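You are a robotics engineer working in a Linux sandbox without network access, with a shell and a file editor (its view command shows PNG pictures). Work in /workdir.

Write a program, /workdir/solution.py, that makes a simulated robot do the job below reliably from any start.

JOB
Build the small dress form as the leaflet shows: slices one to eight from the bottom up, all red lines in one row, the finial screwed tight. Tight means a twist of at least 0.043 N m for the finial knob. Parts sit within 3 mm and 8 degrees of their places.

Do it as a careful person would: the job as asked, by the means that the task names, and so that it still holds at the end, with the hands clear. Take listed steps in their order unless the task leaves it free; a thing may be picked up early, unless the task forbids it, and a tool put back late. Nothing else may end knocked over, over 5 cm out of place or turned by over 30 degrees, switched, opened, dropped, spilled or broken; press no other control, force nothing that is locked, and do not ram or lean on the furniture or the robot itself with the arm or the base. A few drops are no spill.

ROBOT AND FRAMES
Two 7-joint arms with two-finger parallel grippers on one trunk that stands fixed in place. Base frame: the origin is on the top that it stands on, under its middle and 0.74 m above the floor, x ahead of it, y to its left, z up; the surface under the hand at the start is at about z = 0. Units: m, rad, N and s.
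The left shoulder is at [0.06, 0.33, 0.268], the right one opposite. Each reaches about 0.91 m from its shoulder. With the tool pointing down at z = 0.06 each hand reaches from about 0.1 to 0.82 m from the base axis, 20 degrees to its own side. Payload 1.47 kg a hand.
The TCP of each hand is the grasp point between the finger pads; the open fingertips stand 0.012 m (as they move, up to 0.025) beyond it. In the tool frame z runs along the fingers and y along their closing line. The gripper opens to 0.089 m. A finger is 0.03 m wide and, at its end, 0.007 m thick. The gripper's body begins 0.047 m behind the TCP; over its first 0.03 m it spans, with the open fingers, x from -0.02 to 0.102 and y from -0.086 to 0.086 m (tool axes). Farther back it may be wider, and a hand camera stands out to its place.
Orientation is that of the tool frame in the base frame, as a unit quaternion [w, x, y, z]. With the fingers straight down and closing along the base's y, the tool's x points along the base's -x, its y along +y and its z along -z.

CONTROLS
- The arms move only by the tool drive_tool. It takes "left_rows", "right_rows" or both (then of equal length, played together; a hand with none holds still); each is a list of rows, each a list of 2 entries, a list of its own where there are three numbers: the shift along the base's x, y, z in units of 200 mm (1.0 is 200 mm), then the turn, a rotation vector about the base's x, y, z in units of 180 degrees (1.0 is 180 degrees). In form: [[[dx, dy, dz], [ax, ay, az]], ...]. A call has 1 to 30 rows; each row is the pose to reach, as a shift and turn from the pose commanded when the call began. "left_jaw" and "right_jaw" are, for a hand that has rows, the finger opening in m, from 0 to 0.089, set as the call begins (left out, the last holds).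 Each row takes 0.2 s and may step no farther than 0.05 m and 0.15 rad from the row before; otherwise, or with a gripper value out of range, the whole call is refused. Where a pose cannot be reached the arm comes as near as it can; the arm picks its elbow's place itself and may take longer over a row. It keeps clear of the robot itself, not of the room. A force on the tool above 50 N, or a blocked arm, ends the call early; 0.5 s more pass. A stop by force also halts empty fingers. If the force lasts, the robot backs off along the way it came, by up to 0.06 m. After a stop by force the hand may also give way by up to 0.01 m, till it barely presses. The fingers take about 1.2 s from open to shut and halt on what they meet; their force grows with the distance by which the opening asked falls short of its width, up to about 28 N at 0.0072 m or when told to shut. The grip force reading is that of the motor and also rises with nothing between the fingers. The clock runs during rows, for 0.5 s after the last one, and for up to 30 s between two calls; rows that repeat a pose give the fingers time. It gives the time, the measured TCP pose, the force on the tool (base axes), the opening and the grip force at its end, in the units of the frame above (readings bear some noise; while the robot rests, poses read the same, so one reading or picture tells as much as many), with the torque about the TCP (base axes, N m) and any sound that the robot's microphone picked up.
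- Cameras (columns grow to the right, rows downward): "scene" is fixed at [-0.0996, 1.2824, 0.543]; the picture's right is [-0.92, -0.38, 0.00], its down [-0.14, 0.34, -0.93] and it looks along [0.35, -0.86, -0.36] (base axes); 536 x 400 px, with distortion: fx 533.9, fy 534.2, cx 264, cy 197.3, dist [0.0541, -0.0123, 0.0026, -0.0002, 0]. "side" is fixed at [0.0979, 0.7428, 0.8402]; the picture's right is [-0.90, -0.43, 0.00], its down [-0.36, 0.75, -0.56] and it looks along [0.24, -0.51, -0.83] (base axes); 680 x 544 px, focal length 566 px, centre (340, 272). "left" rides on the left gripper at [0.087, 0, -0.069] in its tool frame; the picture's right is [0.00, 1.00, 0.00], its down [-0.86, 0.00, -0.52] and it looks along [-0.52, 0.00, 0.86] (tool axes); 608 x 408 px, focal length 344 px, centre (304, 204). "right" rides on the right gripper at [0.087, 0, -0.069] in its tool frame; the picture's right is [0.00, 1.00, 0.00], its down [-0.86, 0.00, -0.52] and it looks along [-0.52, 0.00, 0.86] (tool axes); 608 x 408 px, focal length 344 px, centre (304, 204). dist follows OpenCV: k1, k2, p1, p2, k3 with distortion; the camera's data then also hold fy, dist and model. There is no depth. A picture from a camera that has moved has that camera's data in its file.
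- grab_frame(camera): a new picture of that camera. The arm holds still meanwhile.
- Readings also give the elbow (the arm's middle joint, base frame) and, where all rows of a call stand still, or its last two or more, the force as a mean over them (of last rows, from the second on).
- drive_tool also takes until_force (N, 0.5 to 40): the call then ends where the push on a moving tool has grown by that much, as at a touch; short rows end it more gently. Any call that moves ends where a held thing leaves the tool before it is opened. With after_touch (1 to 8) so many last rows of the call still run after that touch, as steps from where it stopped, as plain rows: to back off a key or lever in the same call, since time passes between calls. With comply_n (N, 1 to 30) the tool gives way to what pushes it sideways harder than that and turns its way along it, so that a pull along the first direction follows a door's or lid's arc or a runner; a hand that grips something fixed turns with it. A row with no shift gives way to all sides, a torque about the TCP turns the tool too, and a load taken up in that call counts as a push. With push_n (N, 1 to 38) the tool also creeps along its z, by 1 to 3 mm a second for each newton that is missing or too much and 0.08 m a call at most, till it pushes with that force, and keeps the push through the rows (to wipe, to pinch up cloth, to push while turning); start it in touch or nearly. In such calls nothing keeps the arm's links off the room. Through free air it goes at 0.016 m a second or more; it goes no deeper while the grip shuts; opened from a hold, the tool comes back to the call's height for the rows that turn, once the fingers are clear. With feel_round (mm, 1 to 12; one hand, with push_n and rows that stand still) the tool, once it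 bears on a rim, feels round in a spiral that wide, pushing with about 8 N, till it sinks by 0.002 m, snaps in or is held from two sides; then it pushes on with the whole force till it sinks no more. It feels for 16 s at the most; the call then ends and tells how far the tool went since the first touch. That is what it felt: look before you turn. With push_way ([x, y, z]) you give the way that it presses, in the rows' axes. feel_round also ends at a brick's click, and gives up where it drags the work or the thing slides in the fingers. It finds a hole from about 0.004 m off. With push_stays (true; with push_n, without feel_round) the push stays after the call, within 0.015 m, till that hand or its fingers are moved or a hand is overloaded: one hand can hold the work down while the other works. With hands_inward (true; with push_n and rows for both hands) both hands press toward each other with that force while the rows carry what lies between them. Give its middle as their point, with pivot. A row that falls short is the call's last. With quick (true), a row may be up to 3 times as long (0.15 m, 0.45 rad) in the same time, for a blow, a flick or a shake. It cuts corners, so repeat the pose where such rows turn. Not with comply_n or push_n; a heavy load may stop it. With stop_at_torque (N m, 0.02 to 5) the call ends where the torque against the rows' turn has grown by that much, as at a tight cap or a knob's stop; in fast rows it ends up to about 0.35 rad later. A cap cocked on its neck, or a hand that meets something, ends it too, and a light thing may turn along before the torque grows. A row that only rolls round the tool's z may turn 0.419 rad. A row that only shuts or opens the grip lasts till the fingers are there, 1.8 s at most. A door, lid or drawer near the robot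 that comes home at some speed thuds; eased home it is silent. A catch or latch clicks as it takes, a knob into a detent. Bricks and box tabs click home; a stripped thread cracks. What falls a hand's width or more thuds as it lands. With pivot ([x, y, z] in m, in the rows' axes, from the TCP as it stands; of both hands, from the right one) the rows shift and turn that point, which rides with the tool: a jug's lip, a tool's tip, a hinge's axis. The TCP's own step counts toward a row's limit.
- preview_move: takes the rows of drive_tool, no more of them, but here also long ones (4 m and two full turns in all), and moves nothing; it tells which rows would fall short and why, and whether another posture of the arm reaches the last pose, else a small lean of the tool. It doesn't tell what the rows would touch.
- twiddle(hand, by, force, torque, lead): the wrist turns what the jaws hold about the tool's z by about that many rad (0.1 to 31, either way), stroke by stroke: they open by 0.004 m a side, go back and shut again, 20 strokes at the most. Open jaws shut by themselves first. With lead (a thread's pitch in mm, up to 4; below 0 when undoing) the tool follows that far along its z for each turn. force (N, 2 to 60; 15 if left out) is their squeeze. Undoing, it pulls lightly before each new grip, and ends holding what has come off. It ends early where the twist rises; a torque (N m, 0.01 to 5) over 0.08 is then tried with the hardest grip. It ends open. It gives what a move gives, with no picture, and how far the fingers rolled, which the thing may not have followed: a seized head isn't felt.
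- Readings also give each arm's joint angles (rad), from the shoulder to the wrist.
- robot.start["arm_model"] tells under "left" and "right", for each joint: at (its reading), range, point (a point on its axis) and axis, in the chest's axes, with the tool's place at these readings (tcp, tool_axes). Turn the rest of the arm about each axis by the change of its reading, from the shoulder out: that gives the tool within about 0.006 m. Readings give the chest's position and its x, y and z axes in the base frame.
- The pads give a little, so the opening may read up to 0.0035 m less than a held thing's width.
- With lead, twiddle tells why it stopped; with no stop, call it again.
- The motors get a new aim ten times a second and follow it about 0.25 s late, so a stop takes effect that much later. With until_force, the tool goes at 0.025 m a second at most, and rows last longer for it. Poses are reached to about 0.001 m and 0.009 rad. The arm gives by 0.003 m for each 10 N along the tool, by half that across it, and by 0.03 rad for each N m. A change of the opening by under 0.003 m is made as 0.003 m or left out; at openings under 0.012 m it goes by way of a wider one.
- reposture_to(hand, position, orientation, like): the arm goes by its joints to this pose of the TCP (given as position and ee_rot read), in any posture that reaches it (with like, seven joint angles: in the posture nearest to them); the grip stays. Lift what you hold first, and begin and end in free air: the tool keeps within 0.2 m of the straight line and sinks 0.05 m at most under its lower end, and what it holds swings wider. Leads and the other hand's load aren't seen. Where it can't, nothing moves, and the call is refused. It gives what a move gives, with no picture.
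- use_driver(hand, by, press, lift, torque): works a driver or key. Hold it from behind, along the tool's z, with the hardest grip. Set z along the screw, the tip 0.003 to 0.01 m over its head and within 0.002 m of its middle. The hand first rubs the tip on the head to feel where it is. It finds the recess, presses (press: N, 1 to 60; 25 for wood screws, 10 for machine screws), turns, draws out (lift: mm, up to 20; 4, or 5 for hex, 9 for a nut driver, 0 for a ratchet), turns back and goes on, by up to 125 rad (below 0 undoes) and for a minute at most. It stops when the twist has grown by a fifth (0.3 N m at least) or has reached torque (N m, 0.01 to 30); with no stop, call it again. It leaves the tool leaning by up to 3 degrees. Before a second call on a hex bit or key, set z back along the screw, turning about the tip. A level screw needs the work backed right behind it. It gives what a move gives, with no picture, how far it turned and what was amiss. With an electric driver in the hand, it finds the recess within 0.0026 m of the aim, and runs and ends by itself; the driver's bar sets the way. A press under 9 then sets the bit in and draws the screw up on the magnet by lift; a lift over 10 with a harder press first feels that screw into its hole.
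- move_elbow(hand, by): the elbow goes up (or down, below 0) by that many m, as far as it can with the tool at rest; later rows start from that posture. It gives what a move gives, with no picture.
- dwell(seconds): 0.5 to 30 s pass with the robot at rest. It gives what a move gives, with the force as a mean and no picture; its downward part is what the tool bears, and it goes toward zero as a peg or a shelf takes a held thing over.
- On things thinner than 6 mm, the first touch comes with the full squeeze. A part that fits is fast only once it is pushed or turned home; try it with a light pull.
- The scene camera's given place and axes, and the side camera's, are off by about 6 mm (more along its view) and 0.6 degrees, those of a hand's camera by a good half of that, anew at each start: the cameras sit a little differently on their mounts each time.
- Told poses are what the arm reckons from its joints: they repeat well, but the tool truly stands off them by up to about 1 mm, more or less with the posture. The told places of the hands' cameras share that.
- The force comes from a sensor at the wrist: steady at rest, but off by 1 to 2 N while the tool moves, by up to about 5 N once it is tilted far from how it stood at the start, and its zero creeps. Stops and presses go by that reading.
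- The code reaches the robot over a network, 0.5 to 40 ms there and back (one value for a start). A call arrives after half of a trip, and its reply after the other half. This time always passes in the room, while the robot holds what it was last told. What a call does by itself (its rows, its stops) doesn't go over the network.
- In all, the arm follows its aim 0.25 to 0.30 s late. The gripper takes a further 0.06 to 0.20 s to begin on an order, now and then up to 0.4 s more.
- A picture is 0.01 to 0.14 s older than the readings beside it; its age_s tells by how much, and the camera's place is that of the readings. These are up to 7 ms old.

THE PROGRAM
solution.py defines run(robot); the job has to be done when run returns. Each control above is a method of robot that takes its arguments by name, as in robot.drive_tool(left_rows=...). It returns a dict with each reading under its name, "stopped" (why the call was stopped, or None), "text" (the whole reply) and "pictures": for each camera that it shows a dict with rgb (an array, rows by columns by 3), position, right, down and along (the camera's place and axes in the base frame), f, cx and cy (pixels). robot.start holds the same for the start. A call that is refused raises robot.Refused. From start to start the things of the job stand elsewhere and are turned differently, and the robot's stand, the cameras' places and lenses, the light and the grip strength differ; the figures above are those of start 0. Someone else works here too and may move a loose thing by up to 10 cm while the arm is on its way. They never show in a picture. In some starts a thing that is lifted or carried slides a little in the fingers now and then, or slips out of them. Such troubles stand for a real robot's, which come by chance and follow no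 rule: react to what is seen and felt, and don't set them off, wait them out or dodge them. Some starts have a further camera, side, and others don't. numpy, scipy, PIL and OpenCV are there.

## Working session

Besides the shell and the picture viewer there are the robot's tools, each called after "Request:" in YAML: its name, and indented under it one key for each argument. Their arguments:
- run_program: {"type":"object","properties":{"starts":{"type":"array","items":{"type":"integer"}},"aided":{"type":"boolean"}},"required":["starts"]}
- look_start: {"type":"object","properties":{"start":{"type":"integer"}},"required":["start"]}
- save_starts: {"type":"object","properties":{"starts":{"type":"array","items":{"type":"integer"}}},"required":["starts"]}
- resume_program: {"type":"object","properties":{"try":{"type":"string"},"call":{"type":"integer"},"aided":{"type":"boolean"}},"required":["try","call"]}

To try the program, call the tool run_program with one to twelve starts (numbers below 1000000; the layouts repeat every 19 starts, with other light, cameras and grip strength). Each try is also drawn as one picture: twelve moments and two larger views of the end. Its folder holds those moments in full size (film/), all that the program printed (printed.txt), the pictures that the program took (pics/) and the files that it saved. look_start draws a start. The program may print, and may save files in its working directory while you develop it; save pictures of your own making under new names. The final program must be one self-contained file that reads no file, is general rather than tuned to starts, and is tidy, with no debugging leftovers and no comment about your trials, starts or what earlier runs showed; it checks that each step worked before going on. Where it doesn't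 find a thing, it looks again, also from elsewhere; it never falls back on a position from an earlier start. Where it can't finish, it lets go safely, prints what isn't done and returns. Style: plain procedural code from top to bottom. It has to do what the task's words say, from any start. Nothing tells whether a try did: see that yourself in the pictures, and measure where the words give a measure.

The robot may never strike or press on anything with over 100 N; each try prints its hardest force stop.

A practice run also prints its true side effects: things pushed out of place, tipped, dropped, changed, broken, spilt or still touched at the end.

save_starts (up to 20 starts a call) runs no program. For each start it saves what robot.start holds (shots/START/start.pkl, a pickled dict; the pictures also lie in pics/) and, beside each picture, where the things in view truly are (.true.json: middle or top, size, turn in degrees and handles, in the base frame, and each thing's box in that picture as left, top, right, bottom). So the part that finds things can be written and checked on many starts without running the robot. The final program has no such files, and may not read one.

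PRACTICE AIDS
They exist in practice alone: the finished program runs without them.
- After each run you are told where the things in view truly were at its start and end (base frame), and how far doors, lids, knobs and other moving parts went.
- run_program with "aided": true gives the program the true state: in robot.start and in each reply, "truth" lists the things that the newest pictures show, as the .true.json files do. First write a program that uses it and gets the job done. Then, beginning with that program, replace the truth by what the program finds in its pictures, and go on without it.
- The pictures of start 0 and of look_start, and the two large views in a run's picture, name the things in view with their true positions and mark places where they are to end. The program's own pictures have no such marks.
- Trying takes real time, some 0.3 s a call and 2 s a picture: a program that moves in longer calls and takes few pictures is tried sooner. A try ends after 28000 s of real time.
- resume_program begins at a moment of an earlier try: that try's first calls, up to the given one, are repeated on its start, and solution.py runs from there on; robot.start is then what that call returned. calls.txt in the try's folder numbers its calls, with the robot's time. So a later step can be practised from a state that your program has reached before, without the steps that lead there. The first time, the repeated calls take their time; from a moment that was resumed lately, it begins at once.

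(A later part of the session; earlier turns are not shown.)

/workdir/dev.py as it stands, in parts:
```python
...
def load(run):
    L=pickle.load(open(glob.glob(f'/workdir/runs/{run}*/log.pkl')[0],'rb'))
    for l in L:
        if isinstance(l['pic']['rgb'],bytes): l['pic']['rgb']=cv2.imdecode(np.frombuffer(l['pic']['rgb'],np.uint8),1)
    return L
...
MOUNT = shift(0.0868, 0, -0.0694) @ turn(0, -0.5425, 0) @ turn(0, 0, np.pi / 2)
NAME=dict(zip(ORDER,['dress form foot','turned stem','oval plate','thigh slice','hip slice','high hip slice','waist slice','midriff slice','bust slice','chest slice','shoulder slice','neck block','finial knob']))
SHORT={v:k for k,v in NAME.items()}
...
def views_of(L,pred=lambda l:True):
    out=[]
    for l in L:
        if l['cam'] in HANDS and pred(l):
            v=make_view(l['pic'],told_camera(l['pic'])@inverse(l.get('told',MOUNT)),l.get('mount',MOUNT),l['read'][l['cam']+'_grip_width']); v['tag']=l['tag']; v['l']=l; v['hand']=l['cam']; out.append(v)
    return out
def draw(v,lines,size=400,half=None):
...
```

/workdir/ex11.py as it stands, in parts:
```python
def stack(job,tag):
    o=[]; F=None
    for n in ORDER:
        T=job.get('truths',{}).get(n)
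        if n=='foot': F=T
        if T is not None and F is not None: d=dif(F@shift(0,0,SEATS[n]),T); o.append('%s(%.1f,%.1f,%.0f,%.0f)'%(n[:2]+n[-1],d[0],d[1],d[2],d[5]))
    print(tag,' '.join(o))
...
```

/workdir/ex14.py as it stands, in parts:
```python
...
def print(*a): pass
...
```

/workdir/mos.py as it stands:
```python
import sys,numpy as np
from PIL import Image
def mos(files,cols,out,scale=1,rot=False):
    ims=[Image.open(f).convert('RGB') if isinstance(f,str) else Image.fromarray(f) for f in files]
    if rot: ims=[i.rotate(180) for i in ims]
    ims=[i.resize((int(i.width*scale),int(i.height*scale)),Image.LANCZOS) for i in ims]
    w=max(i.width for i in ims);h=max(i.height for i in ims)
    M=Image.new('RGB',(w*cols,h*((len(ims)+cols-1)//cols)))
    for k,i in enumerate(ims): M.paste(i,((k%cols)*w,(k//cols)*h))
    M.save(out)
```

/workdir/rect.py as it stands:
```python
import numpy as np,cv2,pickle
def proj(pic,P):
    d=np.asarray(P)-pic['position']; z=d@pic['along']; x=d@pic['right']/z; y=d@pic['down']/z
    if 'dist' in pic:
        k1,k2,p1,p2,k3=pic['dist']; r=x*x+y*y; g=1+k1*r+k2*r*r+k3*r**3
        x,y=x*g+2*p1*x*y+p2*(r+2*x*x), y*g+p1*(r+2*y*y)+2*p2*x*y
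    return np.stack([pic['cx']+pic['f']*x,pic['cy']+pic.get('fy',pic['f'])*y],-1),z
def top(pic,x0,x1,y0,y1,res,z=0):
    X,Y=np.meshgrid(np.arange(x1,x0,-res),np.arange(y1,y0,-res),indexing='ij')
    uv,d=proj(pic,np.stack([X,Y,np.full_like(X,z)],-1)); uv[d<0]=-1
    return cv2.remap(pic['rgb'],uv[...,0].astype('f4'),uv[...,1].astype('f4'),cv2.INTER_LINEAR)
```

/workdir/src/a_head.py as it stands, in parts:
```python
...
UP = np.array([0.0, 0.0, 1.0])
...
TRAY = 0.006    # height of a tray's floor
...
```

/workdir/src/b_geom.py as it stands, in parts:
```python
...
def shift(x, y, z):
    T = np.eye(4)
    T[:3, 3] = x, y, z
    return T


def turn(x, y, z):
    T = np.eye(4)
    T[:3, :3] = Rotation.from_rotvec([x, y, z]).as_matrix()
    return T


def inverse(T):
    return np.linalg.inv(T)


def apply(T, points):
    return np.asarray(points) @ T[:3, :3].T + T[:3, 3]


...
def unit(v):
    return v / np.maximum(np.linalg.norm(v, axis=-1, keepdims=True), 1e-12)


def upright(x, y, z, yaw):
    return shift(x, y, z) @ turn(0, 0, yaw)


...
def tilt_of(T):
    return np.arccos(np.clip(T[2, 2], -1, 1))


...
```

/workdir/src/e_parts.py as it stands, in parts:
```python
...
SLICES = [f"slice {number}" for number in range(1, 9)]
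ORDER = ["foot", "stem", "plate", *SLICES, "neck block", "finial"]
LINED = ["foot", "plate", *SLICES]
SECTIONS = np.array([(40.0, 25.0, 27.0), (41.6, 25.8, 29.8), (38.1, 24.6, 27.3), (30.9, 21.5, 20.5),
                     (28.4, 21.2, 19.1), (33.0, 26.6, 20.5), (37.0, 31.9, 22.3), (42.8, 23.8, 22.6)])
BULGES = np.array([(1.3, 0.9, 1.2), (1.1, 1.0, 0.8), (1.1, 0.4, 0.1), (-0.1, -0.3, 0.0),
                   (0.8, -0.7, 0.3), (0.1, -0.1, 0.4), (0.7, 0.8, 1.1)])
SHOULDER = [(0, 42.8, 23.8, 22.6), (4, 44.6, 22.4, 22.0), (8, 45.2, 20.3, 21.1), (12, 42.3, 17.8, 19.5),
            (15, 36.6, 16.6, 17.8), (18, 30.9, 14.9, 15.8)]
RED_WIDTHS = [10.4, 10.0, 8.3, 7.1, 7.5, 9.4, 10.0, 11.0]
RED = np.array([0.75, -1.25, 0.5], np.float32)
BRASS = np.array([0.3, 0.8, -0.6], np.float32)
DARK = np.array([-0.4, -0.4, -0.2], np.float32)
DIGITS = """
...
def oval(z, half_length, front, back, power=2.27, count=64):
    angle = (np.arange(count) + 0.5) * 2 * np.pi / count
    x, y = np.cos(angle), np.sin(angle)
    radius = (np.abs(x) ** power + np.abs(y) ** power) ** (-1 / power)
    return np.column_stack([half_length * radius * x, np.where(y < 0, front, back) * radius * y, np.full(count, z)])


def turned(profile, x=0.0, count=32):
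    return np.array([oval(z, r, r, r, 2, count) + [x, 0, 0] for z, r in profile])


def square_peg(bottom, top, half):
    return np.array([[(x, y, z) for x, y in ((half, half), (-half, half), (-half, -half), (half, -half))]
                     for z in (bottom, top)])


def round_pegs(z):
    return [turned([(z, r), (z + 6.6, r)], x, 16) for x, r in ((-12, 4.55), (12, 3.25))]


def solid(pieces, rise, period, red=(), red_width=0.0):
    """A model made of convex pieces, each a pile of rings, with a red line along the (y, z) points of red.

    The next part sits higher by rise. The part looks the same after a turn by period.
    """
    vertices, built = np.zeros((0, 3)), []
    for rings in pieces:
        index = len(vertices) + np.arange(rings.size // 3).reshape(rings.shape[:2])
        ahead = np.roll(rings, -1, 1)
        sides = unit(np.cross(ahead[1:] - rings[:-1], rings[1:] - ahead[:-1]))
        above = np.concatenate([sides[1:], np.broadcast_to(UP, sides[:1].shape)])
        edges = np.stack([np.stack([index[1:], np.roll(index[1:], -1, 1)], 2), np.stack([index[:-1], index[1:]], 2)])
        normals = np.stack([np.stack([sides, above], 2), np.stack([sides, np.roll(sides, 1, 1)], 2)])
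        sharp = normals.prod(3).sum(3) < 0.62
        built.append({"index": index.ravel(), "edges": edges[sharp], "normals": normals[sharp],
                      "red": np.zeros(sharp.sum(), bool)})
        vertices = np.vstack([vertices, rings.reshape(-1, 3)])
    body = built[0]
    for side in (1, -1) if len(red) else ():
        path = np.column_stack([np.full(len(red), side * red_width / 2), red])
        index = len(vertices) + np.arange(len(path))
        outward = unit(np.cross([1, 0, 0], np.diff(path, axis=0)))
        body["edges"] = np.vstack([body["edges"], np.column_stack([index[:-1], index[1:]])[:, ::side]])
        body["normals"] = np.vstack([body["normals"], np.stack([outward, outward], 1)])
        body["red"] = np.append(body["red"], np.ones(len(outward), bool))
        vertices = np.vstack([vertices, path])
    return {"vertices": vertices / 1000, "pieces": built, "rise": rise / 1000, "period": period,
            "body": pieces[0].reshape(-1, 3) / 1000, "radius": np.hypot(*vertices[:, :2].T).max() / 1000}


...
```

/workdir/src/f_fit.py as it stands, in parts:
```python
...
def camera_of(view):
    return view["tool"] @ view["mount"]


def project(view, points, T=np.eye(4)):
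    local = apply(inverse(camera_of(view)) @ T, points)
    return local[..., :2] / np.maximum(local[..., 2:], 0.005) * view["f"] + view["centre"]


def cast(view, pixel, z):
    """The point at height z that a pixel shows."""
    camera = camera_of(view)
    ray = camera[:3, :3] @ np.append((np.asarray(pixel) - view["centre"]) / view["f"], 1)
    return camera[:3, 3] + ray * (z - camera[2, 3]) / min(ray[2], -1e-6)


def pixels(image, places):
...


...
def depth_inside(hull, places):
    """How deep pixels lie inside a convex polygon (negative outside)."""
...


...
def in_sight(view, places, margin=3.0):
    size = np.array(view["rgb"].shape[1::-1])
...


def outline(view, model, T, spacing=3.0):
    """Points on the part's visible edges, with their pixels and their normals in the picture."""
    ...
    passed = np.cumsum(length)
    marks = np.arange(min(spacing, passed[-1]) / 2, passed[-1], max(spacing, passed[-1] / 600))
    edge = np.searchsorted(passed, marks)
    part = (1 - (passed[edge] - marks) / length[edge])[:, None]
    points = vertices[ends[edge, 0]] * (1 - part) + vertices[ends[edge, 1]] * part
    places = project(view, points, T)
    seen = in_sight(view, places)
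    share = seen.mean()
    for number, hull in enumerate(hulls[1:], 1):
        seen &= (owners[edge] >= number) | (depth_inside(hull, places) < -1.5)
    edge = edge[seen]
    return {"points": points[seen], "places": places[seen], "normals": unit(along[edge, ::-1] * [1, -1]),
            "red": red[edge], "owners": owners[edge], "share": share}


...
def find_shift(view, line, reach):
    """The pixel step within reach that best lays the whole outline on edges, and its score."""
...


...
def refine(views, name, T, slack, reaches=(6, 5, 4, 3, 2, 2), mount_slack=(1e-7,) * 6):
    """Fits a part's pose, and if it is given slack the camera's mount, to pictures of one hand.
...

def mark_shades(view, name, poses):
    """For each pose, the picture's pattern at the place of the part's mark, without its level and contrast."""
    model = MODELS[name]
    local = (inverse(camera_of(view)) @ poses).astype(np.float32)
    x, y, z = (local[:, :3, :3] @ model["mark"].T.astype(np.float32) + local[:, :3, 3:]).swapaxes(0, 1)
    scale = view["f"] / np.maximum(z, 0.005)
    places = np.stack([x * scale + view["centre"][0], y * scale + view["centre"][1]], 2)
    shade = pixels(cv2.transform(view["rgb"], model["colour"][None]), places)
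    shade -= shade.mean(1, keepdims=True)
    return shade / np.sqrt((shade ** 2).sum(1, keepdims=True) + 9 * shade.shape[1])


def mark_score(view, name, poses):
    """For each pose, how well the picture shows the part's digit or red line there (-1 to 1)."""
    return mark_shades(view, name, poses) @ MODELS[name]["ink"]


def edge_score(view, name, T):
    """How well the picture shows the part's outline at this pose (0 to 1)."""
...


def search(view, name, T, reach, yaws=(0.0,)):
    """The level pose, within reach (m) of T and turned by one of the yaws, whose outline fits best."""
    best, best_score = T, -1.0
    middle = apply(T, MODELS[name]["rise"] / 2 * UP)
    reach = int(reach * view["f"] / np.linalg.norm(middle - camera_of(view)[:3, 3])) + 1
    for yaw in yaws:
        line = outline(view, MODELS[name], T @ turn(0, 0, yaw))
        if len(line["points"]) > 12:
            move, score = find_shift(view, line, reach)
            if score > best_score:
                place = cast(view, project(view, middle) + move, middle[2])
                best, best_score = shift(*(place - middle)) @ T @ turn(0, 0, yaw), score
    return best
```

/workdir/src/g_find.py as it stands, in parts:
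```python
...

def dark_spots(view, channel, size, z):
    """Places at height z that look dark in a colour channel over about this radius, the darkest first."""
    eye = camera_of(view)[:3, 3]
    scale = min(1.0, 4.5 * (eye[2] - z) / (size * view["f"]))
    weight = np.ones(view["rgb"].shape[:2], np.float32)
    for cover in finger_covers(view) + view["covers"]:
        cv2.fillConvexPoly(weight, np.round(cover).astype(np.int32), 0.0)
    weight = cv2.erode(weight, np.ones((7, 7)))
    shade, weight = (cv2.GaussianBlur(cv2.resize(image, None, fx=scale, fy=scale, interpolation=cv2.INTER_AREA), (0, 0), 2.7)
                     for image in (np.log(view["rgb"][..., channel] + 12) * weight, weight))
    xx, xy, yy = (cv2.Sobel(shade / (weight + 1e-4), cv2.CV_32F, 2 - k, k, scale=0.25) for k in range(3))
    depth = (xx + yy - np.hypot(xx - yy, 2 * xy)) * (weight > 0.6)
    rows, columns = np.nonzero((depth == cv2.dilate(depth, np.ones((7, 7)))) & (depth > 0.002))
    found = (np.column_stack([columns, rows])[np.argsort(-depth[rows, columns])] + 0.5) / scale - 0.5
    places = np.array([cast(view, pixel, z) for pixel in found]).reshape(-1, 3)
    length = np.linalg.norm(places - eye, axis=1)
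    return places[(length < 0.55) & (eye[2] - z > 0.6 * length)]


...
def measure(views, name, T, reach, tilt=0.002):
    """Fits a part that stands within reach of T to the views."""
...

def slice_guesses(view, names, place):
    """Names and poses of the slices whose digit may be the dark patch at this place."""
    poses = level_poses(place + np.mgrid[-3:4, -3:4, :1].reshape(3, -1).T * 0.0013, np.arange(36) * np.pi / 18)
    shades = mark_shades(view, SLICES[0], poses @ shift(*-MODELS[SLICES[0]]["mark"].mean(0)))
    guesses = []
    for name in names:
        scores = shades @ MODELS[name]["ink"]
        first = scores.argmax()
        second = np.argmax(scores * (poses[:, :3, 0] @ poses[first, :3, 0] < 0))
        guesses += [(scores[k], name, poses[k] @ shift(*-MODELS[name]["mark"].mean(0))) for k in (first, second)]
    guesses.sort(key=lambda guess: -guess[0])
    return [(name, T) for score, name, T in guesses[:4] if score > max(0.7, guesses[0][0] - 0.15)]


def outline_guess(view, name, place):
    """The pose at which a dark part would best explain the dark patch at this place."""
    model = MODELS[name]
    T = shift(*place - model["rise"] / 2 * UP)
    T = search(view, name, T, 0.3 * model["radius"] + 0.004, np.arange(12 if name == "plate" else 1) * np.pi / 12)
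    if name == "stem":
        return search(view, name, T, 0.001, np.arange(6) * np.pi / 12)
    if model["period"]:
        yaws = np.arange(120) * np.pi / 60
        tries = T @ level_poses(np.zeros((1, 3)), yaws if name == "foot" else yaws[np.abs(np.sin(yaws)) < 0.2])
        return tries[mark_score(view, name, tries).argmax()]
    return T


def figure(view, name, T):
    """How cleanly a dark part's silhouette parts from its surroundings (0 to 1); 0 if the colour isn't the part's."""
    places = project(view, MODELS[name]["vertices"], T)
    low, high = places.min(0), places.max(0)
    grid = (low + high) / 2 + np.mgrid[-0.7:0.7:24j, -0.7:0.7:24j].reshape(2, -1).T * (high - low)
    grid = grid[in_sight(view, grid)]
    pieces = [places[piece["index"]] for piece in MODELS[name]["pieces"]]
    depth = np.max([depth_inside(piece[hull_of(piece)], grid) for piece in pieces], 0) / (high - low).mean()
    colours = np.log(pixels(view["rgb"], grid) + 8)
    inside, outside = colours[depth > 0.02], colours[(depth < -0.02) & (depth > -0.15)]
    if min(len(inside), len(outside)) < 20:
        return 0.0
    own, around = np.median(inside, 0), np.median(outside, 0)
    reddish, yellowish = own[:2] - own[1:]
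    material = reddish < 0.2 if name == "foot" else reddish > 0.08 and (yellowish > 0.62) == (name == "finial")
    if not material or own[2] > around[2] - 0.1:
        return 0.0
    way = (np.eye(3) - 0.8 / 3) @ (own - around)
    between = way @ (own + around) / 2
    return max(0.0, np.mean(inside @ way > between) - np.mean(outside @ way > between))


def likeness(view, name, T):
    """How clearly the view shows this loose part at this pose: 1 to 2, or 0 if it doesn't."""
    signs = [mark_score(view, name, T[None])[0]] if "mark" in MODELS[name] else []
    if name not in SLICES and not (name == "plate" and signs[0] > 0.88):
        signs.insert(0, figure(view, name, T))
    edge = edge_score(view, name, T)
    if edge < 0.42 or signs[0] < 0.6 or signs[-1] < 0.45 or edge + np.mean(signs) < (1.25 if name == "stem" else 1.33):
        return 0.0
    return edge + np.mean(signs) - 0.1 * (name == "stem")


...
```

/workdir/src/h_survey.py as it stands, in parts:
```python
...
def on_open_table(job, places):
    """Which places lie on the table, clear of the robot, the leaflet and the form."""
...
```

View /workdir/v/a.png

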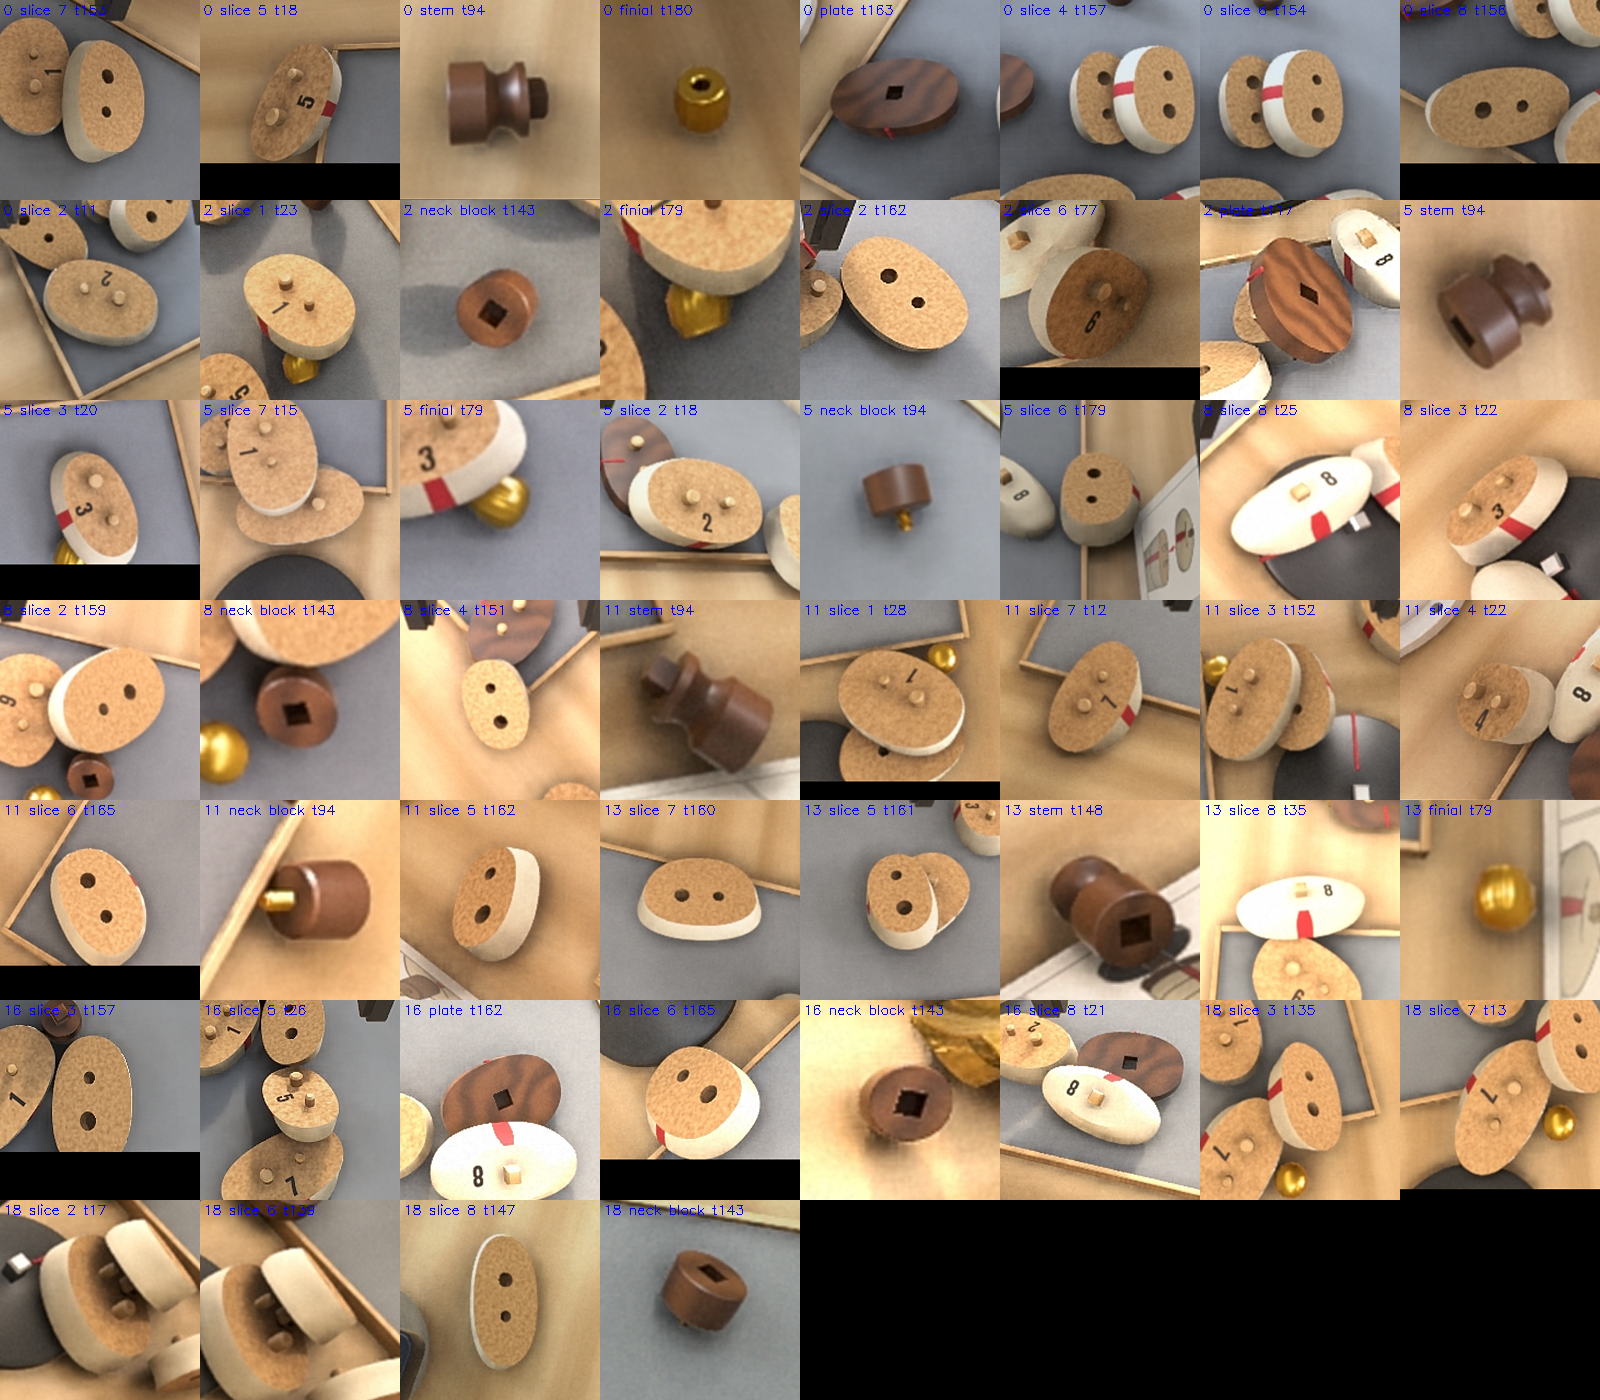

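```bash
cd /workdir; python3 - <<'E'
def sub(f,a,b):
    s=open('src/'+f).read(); assert s.count(a)==1,(f,a,s.count(a)); open('src/'+f,'w').write(s.replace(a,b))
s=open('src/e_parts.py').read()
i=s.index('def solid(')
s=s[:i]+'''def solid(pieces, rise, period, red=(), red_width=0.0, holes=(), mark=None, faces=()):
    """A model made of convex pieces from the bottom up, each a pile of rings.

    The next part sits higher by rise. The part looks the same after a turn by period. A red line runs along the
    (y, z) points of red, and holes are rings in the underside. By its mark it is known when it stands upright,
    by the marks on its faces when it has tumbled.
    """
    vertices, built = np.zeros((0, 3)), []
    for rings in pieces:
        index = len(vertices) + np.arange(rings.size // 3).reshape(rings.shape[:2])
        ahead = np.roll(rings, -1, 1)
        sides = unit(np.cross(ahead[1:] - rings[:-1], rings[1:] - ahead[:-1]))
        lid = np.broadcast_to(UP, sides[:1].shape)
        edges = np.stack([np.vstack([index, index[:-1]]), np.vstack([np.roll(index, -1, 1), index[1:]])], 2)
        normals = np.stack([np.vstack([-lid, sides, sides]), np.vstack([sides, lid, np.roll(sides, 1, 1)])], 2)
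        sharp = normals.prod(2).sum(2) < 0.62
        built.append({"index": index.ravel(), "edges": edges[sharp], "normals": normals[sharp],
                      "red": np.zeros(sharp.sum(), bool), "base": rings[0, 0, 2] / 1000})
        vertices = np.vstack([vertices, rings.reshape(-1, 3)])
    lines = [(np.vstack([ring, ring[0]]), np.tile(-UP, (len(ring), 1)), False) for ring in holes]
    for side in (1, -1) if len(red) else ():
        path = np.column_stack([np.full(len(red), side * red_width / 2), red])
        lines.append((path[::side], unit(np.cross([1, 0, 0], np.diff(path, axis=0)))[::side], True))
    body = built[0]
    for path, outward, is_red in lines:
        index = len(vertices) + np.arange(len(path))
        body["edges"] = np.vstack([body["edges"], np.column_stack([index[:-1], index[1:]])])
        body["normals"] = np.vstack([body["normals"], np.stack([outward, outward], 1)])
        body["red"] = np.append(body["red"], np.full(len(outward), is_red))
        vertices = np.vstack([vertices, path])
    return {"vertices": vertices / 1000, "pieces": built, "rise": rise / 1000, "period": period, "mark": mark,
            "faces": faces, "body": pieces[0].reshape(-1, 3) / 1000, "radius": np.hypot(*vertices[:, :2].T).max() / 1000}


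def marking(x, y, z, ink, colour, anchor=(0, 0, 0)):
    """A pattern on a part: how much of the colour lies at which points. Its anchor shows as a small spot."""
    return {"points": np.stack(np.broadcast_arrays(x, y, z), -1).reshape(-1, 3) / 1000, "colour": colour,
            "ink": unit((ink - np.mean(ink)).ravel()), "anchor": np.array(anchor) / 1000}


def digit(k, x, y):
    ink = np.pad([[".-+#".index(c) / 3 for c in row] for row in DIGITS[k::8]], 1)
    across, along = np.meshgrid(np.arange(-4.5, 5), np.arange(6.5, -7, -1))
    return marking(x + across, y + along, 18, cv2.GaussianBlur(ink, (0, 0), 0.5), DARK, (x, y, 18))


def red_line(near, far):
    """A red line on a part's top, between two (y, z) points."""
    x, part = np.meshgrid(np.arange(-6.0, 7), np.linspace(0, 1, 10))
    return marking(x, *(a + (b - a) * part for a, b in zip(near, far)), np.exp(-(x / 1.6) ** 2), RED)


def dots(places, radii, z, height, colour):
    """Holes or peg tops at these x, each sampled on two circles inside it and on two round it."""
    x, ring, angle = np.meshgrid(places, np.arange(4), np.arange(12) * np.pi / 6, indexing="ij")
    radius = np.array(radii)[:, :, None]
    return marking(x + radius * np.cos(angle), radius * np.sin(angle), z + height * (ring < 2), 1.0 * (ring < 2),
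                   colour, (places[0], 0, z + height))


def slice_rings(k):
    if k == 7:
        return SHOULDER
    return [(18 * u, *((1 - u) * SECTIONS[k] + u * SECTIONS[k + 1] + 4 * u * (1 - u) * BULGES[k]))
            for u in np.linspace(0, 1, 5)]


def slice_body(k):
    return np.array([oval(*ring) for ring in slice_rings(k)])


def slice_model(k):
    pegs, mark = (round_pegs(18), digit(k, 0, -13)) if k < 7 else ([square_peg(18, 24.4, 4.0)], digit(k, 19, 0))
    red = [(-front, z) for z, _, front, _ in slice_rings(k)[:5 if k < 7 else 4]]
    holes = [oval(0, r, r, r, 2, 16) + [x, 0, 0] for x, r in ((-12, 5.2), (12, 3.9))]
    under = dots((-12, 12), [(2, 4, 6.5, 9), (1.4, 2.8, 5.1, 7.5)], 0, 0, DARK)
    return solid([slice_body(k), *pegs], 18, 2 * np.pi, red, RED_WIDTHS[k], holes, mark, (mark, under))


MODELS = {
    "foot": solid([turned([(0, 55.3), (5.9, 55.3), (8.8, 52.3), (18, 12)], count=72), square_peg(18, 27.5, 5.1)],
                  18, 2 * np.pi, [(-52, 9.2), (-24, 13.2), (-17, 16.4)], 2.8, mark=red_line((-24, 13.2), (-48, 9.8))),
    "stem": solid([turned([(0, 14), (12.6, 14), (20.4, 9)]), turned([(20.4, 9), (27.6, 13.1)]),
                   square_peg(28, 34.3, 5.1)], 28, np.pi / 2),
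    "plate": solid([np.array([oval(z, *SECTIONS[0]) for z in (0, 12)]), *round_pegs(12)], 12, 2 * np.pi,
                   [(-25.3, 0), (-25.3, 12.3), (-11, 12.3)], 2.1, square_peg(0, 1, 5.6)[:1], red_line((-12, 12.3), (-22, 12.3)),
                   (dots((-12, 12), [(1.5, 3, 11, 15), (1, 2, 10, 14)], 12, 6.6, -DARK), dots((0,), [(2, 4, 9, 12)], 0, 0, DARK))),
    **{name: slice_model(k) for k, name in enumerate(SLICES)},
    "neck block": solid([turned([(0, 12.8), (14.9, 12.6)]), turned([(16, 2.8), (23.5, 2.6)], count=16)], 16, 0,
                        mark=dots((0,), [(0.7, 1.6, 7.5, 10)], 15, 7, BRASS)),
    "finial": solid([turned([(0, 8.9), (4, 9.7), (8, 10.5), (12, 10.9), (15, 10.5), (18, 9.1), (20, 5.2), (21, 2)])],
                    21, 0, holes=turned([(0, 3.0)], count=16)),
    "torso": solid([slice_body(k) + [0, 0, 57.5 + 18 * k] for k in range(2, 8)], 202, 2 * np.pi)}
SEATS = dict(zip(ORDER, np.cumsum([0] + [MODELS[name]["rise"] for name in ORDER])))
'''
open('src/e_parts.py','w').write(s)
sub('f_fit.py','''    for number, hull in enumerate(hulls[1:], 1):
        seen &= (owners[edge] >= number) | (depth_inside(hull, places) < -1.5)
''','''    owner, bases = owners[edge], np.array([piece["base"] for piece in model["pieces"]])
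    for number, hull in enumerate(hulls):
        behind = (owner != number) & ((owner < number) == (eye[2] > bases[np.maximum(owner, number)]))
        seen[behind] &= depth_inside(hull, places[behind]) < -1.5
''')
sub('f_fit.py','"red": red[edge], "owners": owners[edge], "share"','"red": red[edge], "share"')
sub('f_fit.py','''def mark_shades(view, name, poses):
    """For each pose, the picture's pattern at the place of the part's mark, without its level and contrast."""
    model = MODELS[name]
''','''def mark_shades(view, mark, poses):
    """For each pose of a part, the picture's pattern at the place of its mark, without its level and contrast."""
''')
sub('f_fit.py','model["mark"].T.astype','mark["points"].T.astype')
sub('f_fit.py','model["colour"][None]','mark["colour"][None]')
sub('f_fit.py','''def mark_score(view, name, poses):
    """For each pose, how well the picture shows the part's digit or red line there (-1 to 1)."""
    return mark_shades(view, name, poses) @ MODELS[name]["ink"]''','''def mark_score(view, mark, poses):
    """For each pose of a part, how well the picture shows its mark there (-1 to 1)."""
    return mark_shades(view, mark, poses) @ mark["ink"]''')
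sub('g_find.py','''    shades = mark_shades(view, SLICES[0], poses @ shift(*-MODELS[SLICES[0]]["mark"].mean(0)))
    guesses = []
    for name in names:
        scores = shades @ MODELS[name]["ink"]
''','''    grid = MODELS[SLICES[0]]["mark"]
    shades, guesses = mark_shades(view, grid, poses @ shift(*-grid["anchor"])), []
    for name in names:
        mark = MODELS[name]["mark"]
        scores = shades @ mark["ink"]
''')
sub('g_find.py','shift(*-MODELS[name]["mark"].mean(0))) for k','shift(*-mark["anchor"])) for k')
sub('g_find.py','mark_score(view, name, tries)','mark_score(view, model["mark"], tries)')
sub('g_find.py','''    signs = [mark_score(view, name, T[None])[0]] if "mark" in MODELS[name] else []''','''    signs = [mark_score(view, MODELS[name]["mark"], T[None])[0]] if MODELS[name]["mark"] else []''')
sub('g_find.py','''def dark_spots(view, channel, size, z):
    """Places at height z that look dark in a colour channel over about this radius, the darkest first."""''','''def dark_spots(view, channel, size, z, sign=1):
    """Places at height z that look dark (with sign -1, light) in a colour channel over about this radius, by rank."""''')
sub('g_find.py','for image in (np.log(view','for image in (sign * np.log(view')
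E
cat t6.py; cat t3.py | head -30
```

```text
from t3 import *
cv2.setNumThreads(1)
for run in sys.argv[1:]:
    s=int(run.split('start')[1]); S=start_of(s); V=survey_views(run); t0=time.time()
    TR={t['name']:t for t in TRUTH[s%19]} if isinstance(TRUTH[s%19],list) else TRUTH[s%19]
    truth={}
    for v in V: truth.update(v['truth'])
    job={'arm':{h:build_arm(S,h) for h in HANDS},'form':None,'top':'foot','room':{'leaflet':0.5,'middle':0.15}}
    out=[]
    for v in V:
        if v['tag']=='find': out.append([(round(float(sc),2),tuple(dif(v['truth']['foot'],T)[[0,1,5]].round().astype(int).tolist())) for sc,n,T,_ in recognise(v,['foot'],0,lambda p:on_open_table(job,p))])
    job['form']=truth['foot']; job['room']={'leaflet':TR['dress form leaflet']['centre'][0]-0.105,'middle':TR['dress form foot']['centre'][1]}
    sg=[x for v in V if v['tag']=='survey' for x in recognise(v,ORDER[1:],0.003,lambda p:on_open_table(job,p))]
    print(run,'%.1fs/view'%((time.time()-t0)/len(V)),out)
    line=[];bad=[]
    for n in ORDER[1:]:
        g=[];
        for sc,m,T,_ in sg:
            if m!=n: continue
            d=dif(truth[n],T)
            if np.hypot(*d[:2])<(9 if s!=25 else 25) and (MODELS[n]['period']<2 or abs(d[5])<10): g.append(sc)
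            else: bad.append('%s %.2f@%s'%(n,sc,[k for k,t in truth.items() if np.linalg.norm((t-T)[:2,3])<0.03] or T[:2,3].round(2)))
        line.append('%s:%d/%.2f'%(n[:2]+n[-1],len(g),max(g,default=0)))
    print('  ',' '.join(line)); print('   bad',len(bad),sorted(bad,key=lambda b:-float(b.split('@')[0][-4:]))[:5])
from dev import *
np.set_printoptions(suppress=True,linewidth=170,precision=2)
def survey_views(run):
    L=load(run); last={l['cam']:l['mount'] for l in L}; V=views_of(L,lambda l:l['tag'] in('survey','find'))
    for v in V:
        if v['tag']=='survey': v['mount']=last[v['hand']]
        v['truth']={SHORT[t['name']]:true_pose(t,SHORT[t['name']]) for t in v['l']['read']['truth'] if t['name'] in SHORT}
    return V
def body_colour(v,name,T):
    b=MODELS[name]['body']; c=b.mean(0); p=project(v,c+0.6*(b-c),T); return np.median(pixels(v['rgb'],p),0)
if __name__=='__main__':
  for run in sys.argv[1:]:
    for v in survey_views(run):
        t0=time.time(); eye=camera_of(v)[:3,3]; out=[]
        for ch,size,names in ((0,0.005,None),(2,0.013,['stem','neck block','finial']),(2,0.03,['plate']),(2,0.05,['foot'])):
            n=0
            for px in dark_spots(v,ch,size):
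                p=cast(v,px,0.021 if names is None else 0.012); r=p-eye
                if np.linalg.norm(r)>0.45 or r[2]>-0.6*np.linalg.norm(r): continue
                n+=1
                for name,T in slice_guesses(v,p) if names is None else [(m,outline_guess(v,m,p)) for m in names]:
                    if edge_score(v,name,search(v,name,T,0.004))<0.2: continue
                    T=measure([v],name,T,0.004); e=edge_score(v,name,T); m=mark_score(v,name,T[None])[0] if 'mark' in MODELS[name] else 0
                    d=dif(v['truth'][name],T) if name in v['truth'] else np.full(6,99.); ok=np.hypot(*d[:2])<8 and (MODELS[name]['period']<2 or abs(d[5])<15)
                    if ok or e>0.3: out.append('%s%s e%.2f m%.2f %s'%('+' if ok else '   -',name,e,m,body_colour(v,name,T).round() if 'slice' not in name else ''))
        print(v['l']['n'],'%.1fs'%(time.time()-t0),'; '.join(out))
```

```bash
cd /workdir; cat > src/g_tumbled.py <<'E'


# ---------------------------------------------------------------- recognising a part that has tumbled

def attitudes(step, spins):
    """Rotations that point a part's z every way, about step apart, each spun round z in so many ways."""
    rank, spin = np.mgrid[:int(4 * np.pi / step ** 2), :spins].reshape(2, -1)
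    slope, bearing = np.arccos(1 - 2 * rank / rank.max()), 2.4 * rank
    return Rotation.from_euler("ZYZ", np.column_stack([bearing, slope, 2 * np.pi * spin / spins - bearing])).as_matrix()


def resting_poses(view, name, anchor, places, floor, turns):
    """The part in each attitude on the floor, with its anchor where the view shows each of the places."""
    eye = camera_of(view)[:3, 3]
    rays = np.reshape(places, (-1, 1, 3)) - eye
    height = floor - (turns[:, 2] @ (MODELS[name]["vertices"] - anchor).T).min(1)
    poses = np.tile(np.eye(4), (len(rays), len(turns), 1, 1))
    poses[..., :3, :3] = turns
    poses[..., :3, 3] = eye + rays * (height[:, None] - eye[2]) / rays[..., 2:] - turns @ anchor
    return poses.reshape(-1, 4, 4)


def middle_of(name, T):
    return apply(T, MODELS[name]["rise"] / 2 * UP)


def face_guesses(view, name, floor, allowed):
    """For each spot that may belong to a face of a slice or the plate, the poses that best explain it."""
    eye, turns, guesses = camera_of(view)[:3, 3], attitudes(0.25, 36), []
    for side, mark in zip((1, -1), MODELS[name]["faces"]):
        places = dark_spots(view, 0, 0.005, floor + 0.02, -np.sign(mark["colour"][0]))
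        for place in places[allowed(places)][:24]:
            facing = turns[side * turns[:, :, 2] @ unit(eye - place) > 0.55]
            near = place + np.mgrid[-1:2, -1:2, :1].reshape(3, -1).T * 0.0013
            poses = resting_poses(view, name, mark["anchor"], near, floor + 0.003, facing)
            scores = mark_score(view, mark, poses).reshape(len(near), -1)
            best = np.argsort(-scores.max(0))[:60]
            guesses.append((scores.max(), poses[scores.argmax(0)[best] * len(facing) + best]))
    return [poses for score, poses in sorted(guesses, key=lambda guess: -guess[0])[:4] if score > 0.6]


def blob_guesses(view, name, floor, allowed):
    """For each patch that has the colour of a small round part, that part in all attitudes."""
    places, anchor = dark_spots(view, 2, 0.013, floor + 0.012), MODELS[name]["rise"] / 2 * UP
    return [resting_poses(view, name, anchor, place, floor, attitudes(0.33, 1)) for place in places[allowed(places)][:8]
            if is_material(name, np.log(np.median(pixels(view["rgb"], project(view, place + MODELS[name]["body"] * [0.6, 0.6, 0])), 0) + 8))]


def fit_freely(views, name, T):
    return refine(views, name, T, [0.008] * 3 + [0.2, 0.2, 0.2 if name in LINED else 1e-5], (8, 7, 6, 5, 4, 3, 2, 2))[0]


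def tumbled_likeness(view, name, T):
    """How clearly the view shows the part at this pose, whichever side it is seen from (about 0 to 2)."""
    if name not in LINED:
        return edge_score(view, name, T) + figure(view, name, T)
    sight = unit(apply(inverse(T), camera_of(view)[:3, 3]))[2]
    mark = mark_score(view, MODELS[name]["faces"][int(sight < 0)], T[None])[0] if abs(sight) > 0.35 else 0.6
    return edge_score(view, name, T) + mark


def tumbled_guesses(view, name, floor, allowed):
    """Poses in any attitude at which the view seems to show the part, the likeliest first."""
    guesses = []
    for poses in (face_guesses if name in LINED else blob_guesses)(view, name, floor, allowed):
        found = sorted((best_shift(view, name, T, 0.003 if name in LINED else 0.007) for T in poses), key=lambda f: -f[0])
        guesses += [fit_freely([view], name, T) for score, T in found[:5] if score > 0.25]
    return sorted(guesses, key=lambda T: -tumbled_likeness(view, name, T))
E
python3 - <<'E'
def sub(f,a,b):
    s=open('src/'+f).read(); assert s.count(a)==1,(f,a,s.count(a)); open('src/'+f,'w').write(s.replace(a,b))
s=open('src/f_fit.py').read()
i=s.index('def search(')
s=s[:i]+'''def middle_of(name, T):
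    return apply(T, MODELS[name]["rise"] / 2 * UP)


def best_shift(view, name, T, reach):
    """The level shift of T, within reach (m), at which the part's outline fits best: (score, pose)."""
    line, middle = outline(view, MODELS[name], T), middle_of(name, T)
    if len(line["points"]) <= 12:
        return -1.0, T
    move, score = find_shift(view, line, int(reach * view["f"] / np.linalg.norm(middle - camera_of(view)[:3, 3])) + 1)
    return score, shift(*(cast(view, project(view, middle) + move, middle[2]) - middle)) @ T


def search(view, name, T, reach, yaws=(0.0,)):
    """The pose, within reach of T and turned by one of the yaws, whose outline fits best."""
    return max((best_shift(view, name, T @ turn(0, 0, yaw), reach) for yaw in yaws), key=lambda found: found[0])[1]
'''
open('src/f_fit.py','w').write(s)
sub('g_tumbled.py','''def middle_of(name, T):
    return apply(T, MODELS[name]["rise"] / 2 * UP)


''','')
sub('g_find.py','''    reddish, yellowish = own[:2] - own[1:]
    material = reddish < 0.2 if name == "foot" else reddish > 0.08 and (yellowish > 0.62) == (name == "finial")
    if not material or own[2]''','''    if not is_material(name, own) or own[2]''')
sub('g_find.py','''def figure(''','''def is_material(name, shade):
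    """Whether the logarithm of a colour suits the black foot, the brass finial or the brown wooden parts."""
    reddish, yellowish = shade[:2] - shade[1:]
    return reddish < 0.2 if name == "foot" else reddish > 0.08 and (yellowish > 0.62) == (name == "finial")


def figure(''')
E
cat > t18.py <<'E'
from dev import *
cv2.setNumThreads(1)
def centre(name,T):
    v=MODELS[name]['vertices']; return apply(T,(v.min(0)+v.max(0))/2)
if __name__=='__main__':
  ims=[]; tot=0; n=0
  for run in sys.argv[2:]:
    V=views_of(load(run),lambda l:l['tag']=='survey'); st=pickle.load(open(f'runs/{run}/st.pkl','rb')); st['form']=None
    res={}; best={}
    for v in V:
        for t in v['l']['read']['truth']:
            if t['name'] in SHORT and t['tilt']>8:
                name=SHORT[t['name']]; c=np.array(t['centre']); p=project(v,c); r=c-camera_of(v)[:3,3]; d=np.linalg.norm(r)
                if not(in_sight(v,p[None],40)[0] and d<0.36 and -r[2]>0.7*d): continue
                t0=time.time(); G=tumbled_guesses(v,name,0.003,lambda p:on_open_table(st,p)); tot+=time.time()-t0; n+=1
                near=[T for T in G if np.linalg.norm((centre(name,T)-c)[:2])<0.015]
                key='%s t%d'%(name,t['tilt'])
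                s='-'
                if near:
                    T=near[0]; sc=tumbled_likeness(v,name,T); s='%.2f(%+d,z%+d)'%(sc,np.degrees(tilt_of(T))-t['tilt'],(centre(name,T)-c)[2]*1000)
                    if sc>best.get(key,(0,))[0]: best[key]=(sc,v,name,T)
                far=[tumbled_likeness(v,name,T) for T in G if np.linalg.norm((centre(name,T)-c)[:2])>=0.015]
                if far and far[0]>1.1: s+='!%.2f'%far[0]
                res.setdefault(key,[]).append(s)
        v.pop('maps',None)
    for k,s in res.items(): print(run[9:],k,' '.join(s))
    for k,(sc,v,name,T) in best.items():
        im=draw(v,outline(v,MODELS[name],T,4),200).copy(); cv2.putText(im,run[9:]+' '+k,(3,14),0,0.45,(0,0,255),1); ims.append(im)
  print('%.1f s'%(tot/n)); mos(ims,7,'v/%s.png'%sys.argv[1])
E
export OMP_NUM_THREADS=1 OPENBLAS_NUM_THREADS=1; time (python3 t18.py a 023_start0 023_start2 023_start5 023_start8 > /tmp/o1 2>&1 & python3 t18.py b 023_start11 023_start13 023_start16 023_start18 > /tmp/o2 2>&1; wait); cat /tmp/o1 /tmp/o2
```

```text
0 slice 7 t153 1.74(+0,z+0) 1.76(+1,z+0)!1.20 1.74(+0,z+0) 1.75(+3,z+0) 1.72(+0,z+0)
0 slice 5 t18 1.50(+0,z+0)!1.26 1.43(+0,z-1) 1.41(+0,z+0)!1.37 1.53(+0,z-1)
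0 stem t94 1.26(+26,z+2) 1.16(+61,z+4) 1.31(+33,z-2)
0 finial t180 1.55(-115,z+3) 1.57(-3,z-1)
0 plate t163 1.57(+0,z+0)!1.35
0 slice 4 t157 1.51(+0,z+0)!1.45 1.44(+0,z+0)!1.48
0 slice 6 t154 1.73(-1,z+2)!1.42
0 slice 8 t156 1.72(+0,z+0)!1.31 1.74(+0,z+2)
0 slice 2 t11 -!1.35
2 slice 1 t23 1.56(+6,z-2) 1.40(+140,z-4)!1.36
2 neck block t143 1.63(-1,z-1) 1.59(+1,z-4)!1.15 1.65(+0,z-1)
2 finial t79 - 1.35(-45,z-3) 1.18(-43,z+1)
2 slice 6 t77 -
2 plate t117 -!1.47
2 slice 2 t162 1.79(-3,z-5)
5 slice 3 t20 1.62(+0,z+0)!1.42 0.86(+9,z+13) 1.63(+0,z+0) 1.56(+0,z+0)!1.22 1.58(+0,z+0)
5 slice 7 t15 -!1.40 - -!1.11 - -!1.18
5 finial t79 1.29(-61,z-4) 1.21(-30,z-2)
5 stem t94 1.11(+24,z+5) 1.16(+46,z+5)!1.13
5 slice 2 t18 1.01(+131,z+5) 1.09(+132,z-4)
5 neck block t94 1.36(+50,z-8)!1.24 1.58(+0,z-5)!1.14
5 slice 6 t179 1.57(+0,z+1)
8 slice 8 t25 1.66(+0,z+1) 1.67(+0,z+1)!1.39
8 slice 3 t22 1.54(+0,z+0)
8 slice 2 t159 1.75(-1,z+3) 1.60(+0,z+1)
8 neck block t143 1.38(+4,z+1)!1.43 1.37(-31,z+3)!1.19
8 slice 4 t151 - 1.70(+2,z+1)
1.2 s
11 stem t94 0.79(+9,z+5)!1.25 1.01(+45,z+7)!1.16
11 slice 1 t28 1.62(+0,z+0) 1.52(+0,z+0)
11 slice 7 t12 1.06(+150,z+0) 1.35(-9,z-5)
11 slice 3 t152 -!1.18
11 slice 6 t165 1.73(+0,z+0) 1.72(+0,z+3)!1.43
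11 slice 4 t22 1.49(+0,z+0)
11 slice 5 t162 1.69(+0,z+0)!1.48
13 slice 7 t160 1.73(-1,z+0)!1.47 1.78(+0,z+0) 1.77(-1,z+0) 1.74(+0,z+0)!1.18 1.70(+0,z+0)!1.32
13 slice 5 t161 1.72(+0,z+0)!1.29
13 stem t148 0.99(+21,z+5)!1.10
13 slice 8 t35 1.52(+0,z+0) 1.57(+0,z+0)
13 finial t79 1.36(-5,z+0)
16 slice 3 t157 1.71(+2,z+0)!1.21 1.79(+1,z+0) 1.04(-7,z+3)!1.25 1.68(+0,z+0)!1.32
16 slice 5 t26 1.15(+122,z-6)!1.14 -!1.23 -!1.37
16 plate t162 1.33(-38,z+15)!1.31 1.40(+8,z+0)!1.30
16 slice 6 t165 1.73(+0,z+2)!1.13 1.70(-1,z+2)
16 neck block t143 1.25(+0,z+0)!1.33
16 slice 8 t21 1.69(+0,z+0)!1.27
18 slice 3 t135 -!1.28 1.69(+0,z+1)!1.20
18 slice 7 t13 1.57(+0,z+0) 1.34(-6,z-5)!1.35
18 neck block t143 1.64(+1,z-3) 1.72(+0,z-3)
18 slice 8 t147 1.72(+0,z+0)!1.25
1.5 s
real	1m16.989s
user	2m12.277s
sys	0m5.961s
```

View /workdir/v/a.png

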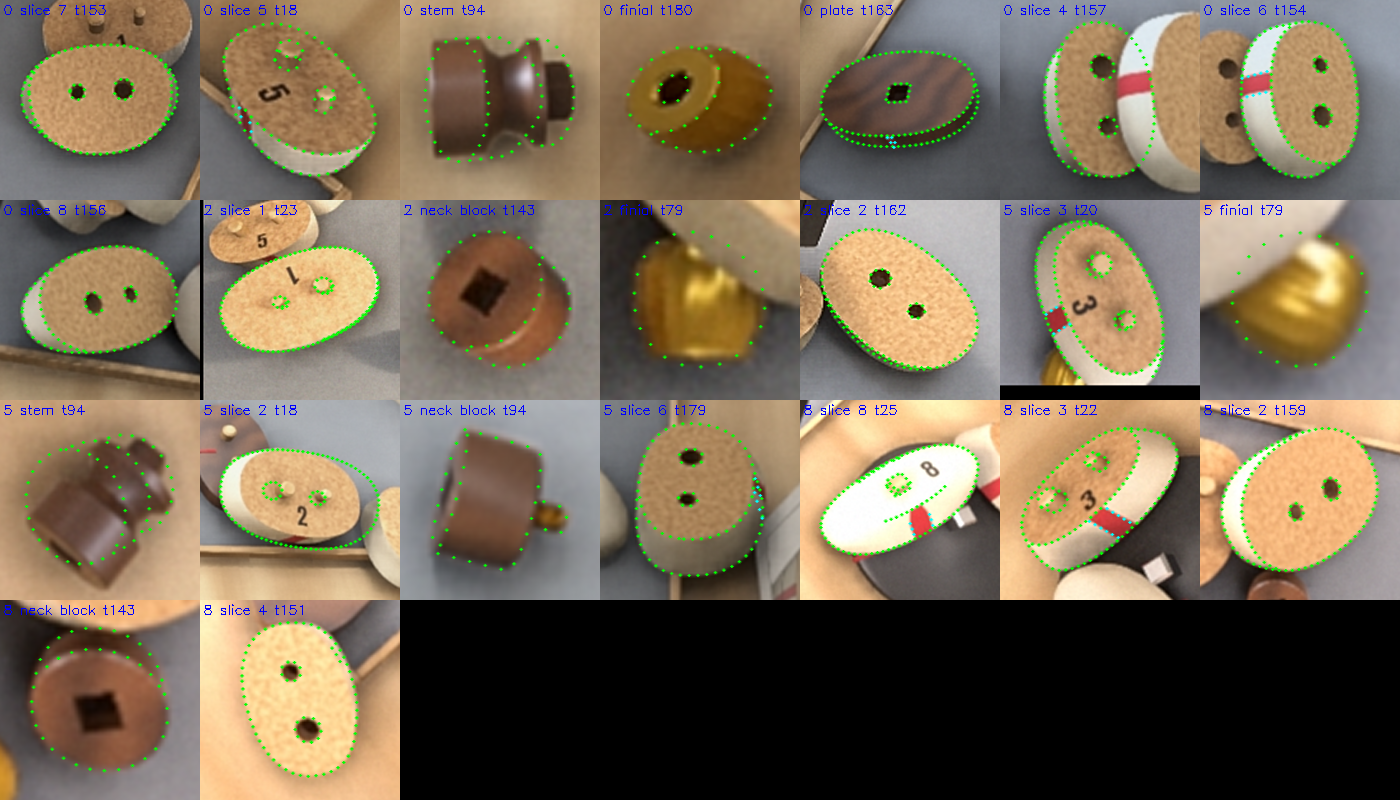

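```bash
cd /workdir; cat > t19.py <<'E'
from dev import *
res={}
for run in sorted(glob.glob('runs/022_*')):
    V=views_of(load(run[5:]),lambda l:l['tag'].startswith('pick') and l.get('fits'))
    for a,b in zip(V,V[1:]):
        if a['tag']==b['tag'] and b['l']['n']-a['l']['n']==2:
            name,T=b['l']['fits'][-1]
            if edge_score(b,name,T)<0.35: continue
            R=measure([a,b],name,T,0.003,0.1); res.setdefault(name,[]).append((np.degrees(tilt_of(R)),(R[2,3]-TRAY*(R[2,3]>TRAY/2))*1000))
for n,r in res.items():
    r=np.array(r); print(n,len(r),'tilt med %.1f max %.1f  dz mean %.1f max %.1f'%(np.median(r[:,0]),r[:,0].max(),r[:,1].mean(),np.abs(r[:,1]).max()))
# stem side views
ims=[]
for run in ('023_start0','023_start5','023_start11','023_start2'):
  for v in views_of(load(run),lambda l:l['tag'] in('survey','dropped stem')):
    for t in v['l']['read']['truth']:
        if t['name']=='turned stem' and t['tilt']==94:
            c=np.array(t['centre']); p=project(v,c); d=np.linalg.norm(c-camera_of(v)[:3,3])
            if in_sight(v,p[None],30)[0] and d<0.33:
                best=(-9,)
                for yaw in np.arange(24)*np.pi/12:
                  for roll in (0,0.5,1.0):
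                    T=upright(*c,yaw)@turn(0,np.radians(94),0)@turn(0,0,roll)@shift(0,0,-0.018); s,T=best_shift(v,'stem',T,0.003)
                    if s>best[0]: best=(s,T)
                ims.append(draw(v,outline(v,MODELS['stem'],best[1],2),400))
mos(ims[:8],4,'v/a.png')
E
python3 t19.py
```

```text
stem 13 tilt med 0.2 max 0.4  dz mean -0.1 max 0.7
plate 13 tilt med 0.2 max 0.5  dz mean 0.3 max 0.7
slice 1 13 tilt med 0.2 max 0.6  dz mean -0.1 max 0.7
slice 2 12 tilt med 0.2 max 0.5  dz mean -0.1 max 0.7
slice 3 13 tilt med 0.2 max 0.6  dz mean 0.1 max 0.6
slice 4 12 tilt med 0.2 max 0.3  dz mean 0.0 max 0.5
slice 5 12 tilt med 0.3 max 0.4  dz mean -0.0 max 0.6
slice 6 22 tilt med 0.4 max 0.9  dz mean -0.0 max 0.7
slice 7 12 tilt med 0.2 max 0.4  dz mean -0.2 max 0.5
slice 8 16 tilt med 0.3 max 1.2  dz mean -0.1 max 0.6
neck block 12 tilt med 0.4 max 0.9  dz mean -0.7 max 1.2
finial 13 tilt med 1.5 max 2.9  dz mean 0.3 max 1.7
```

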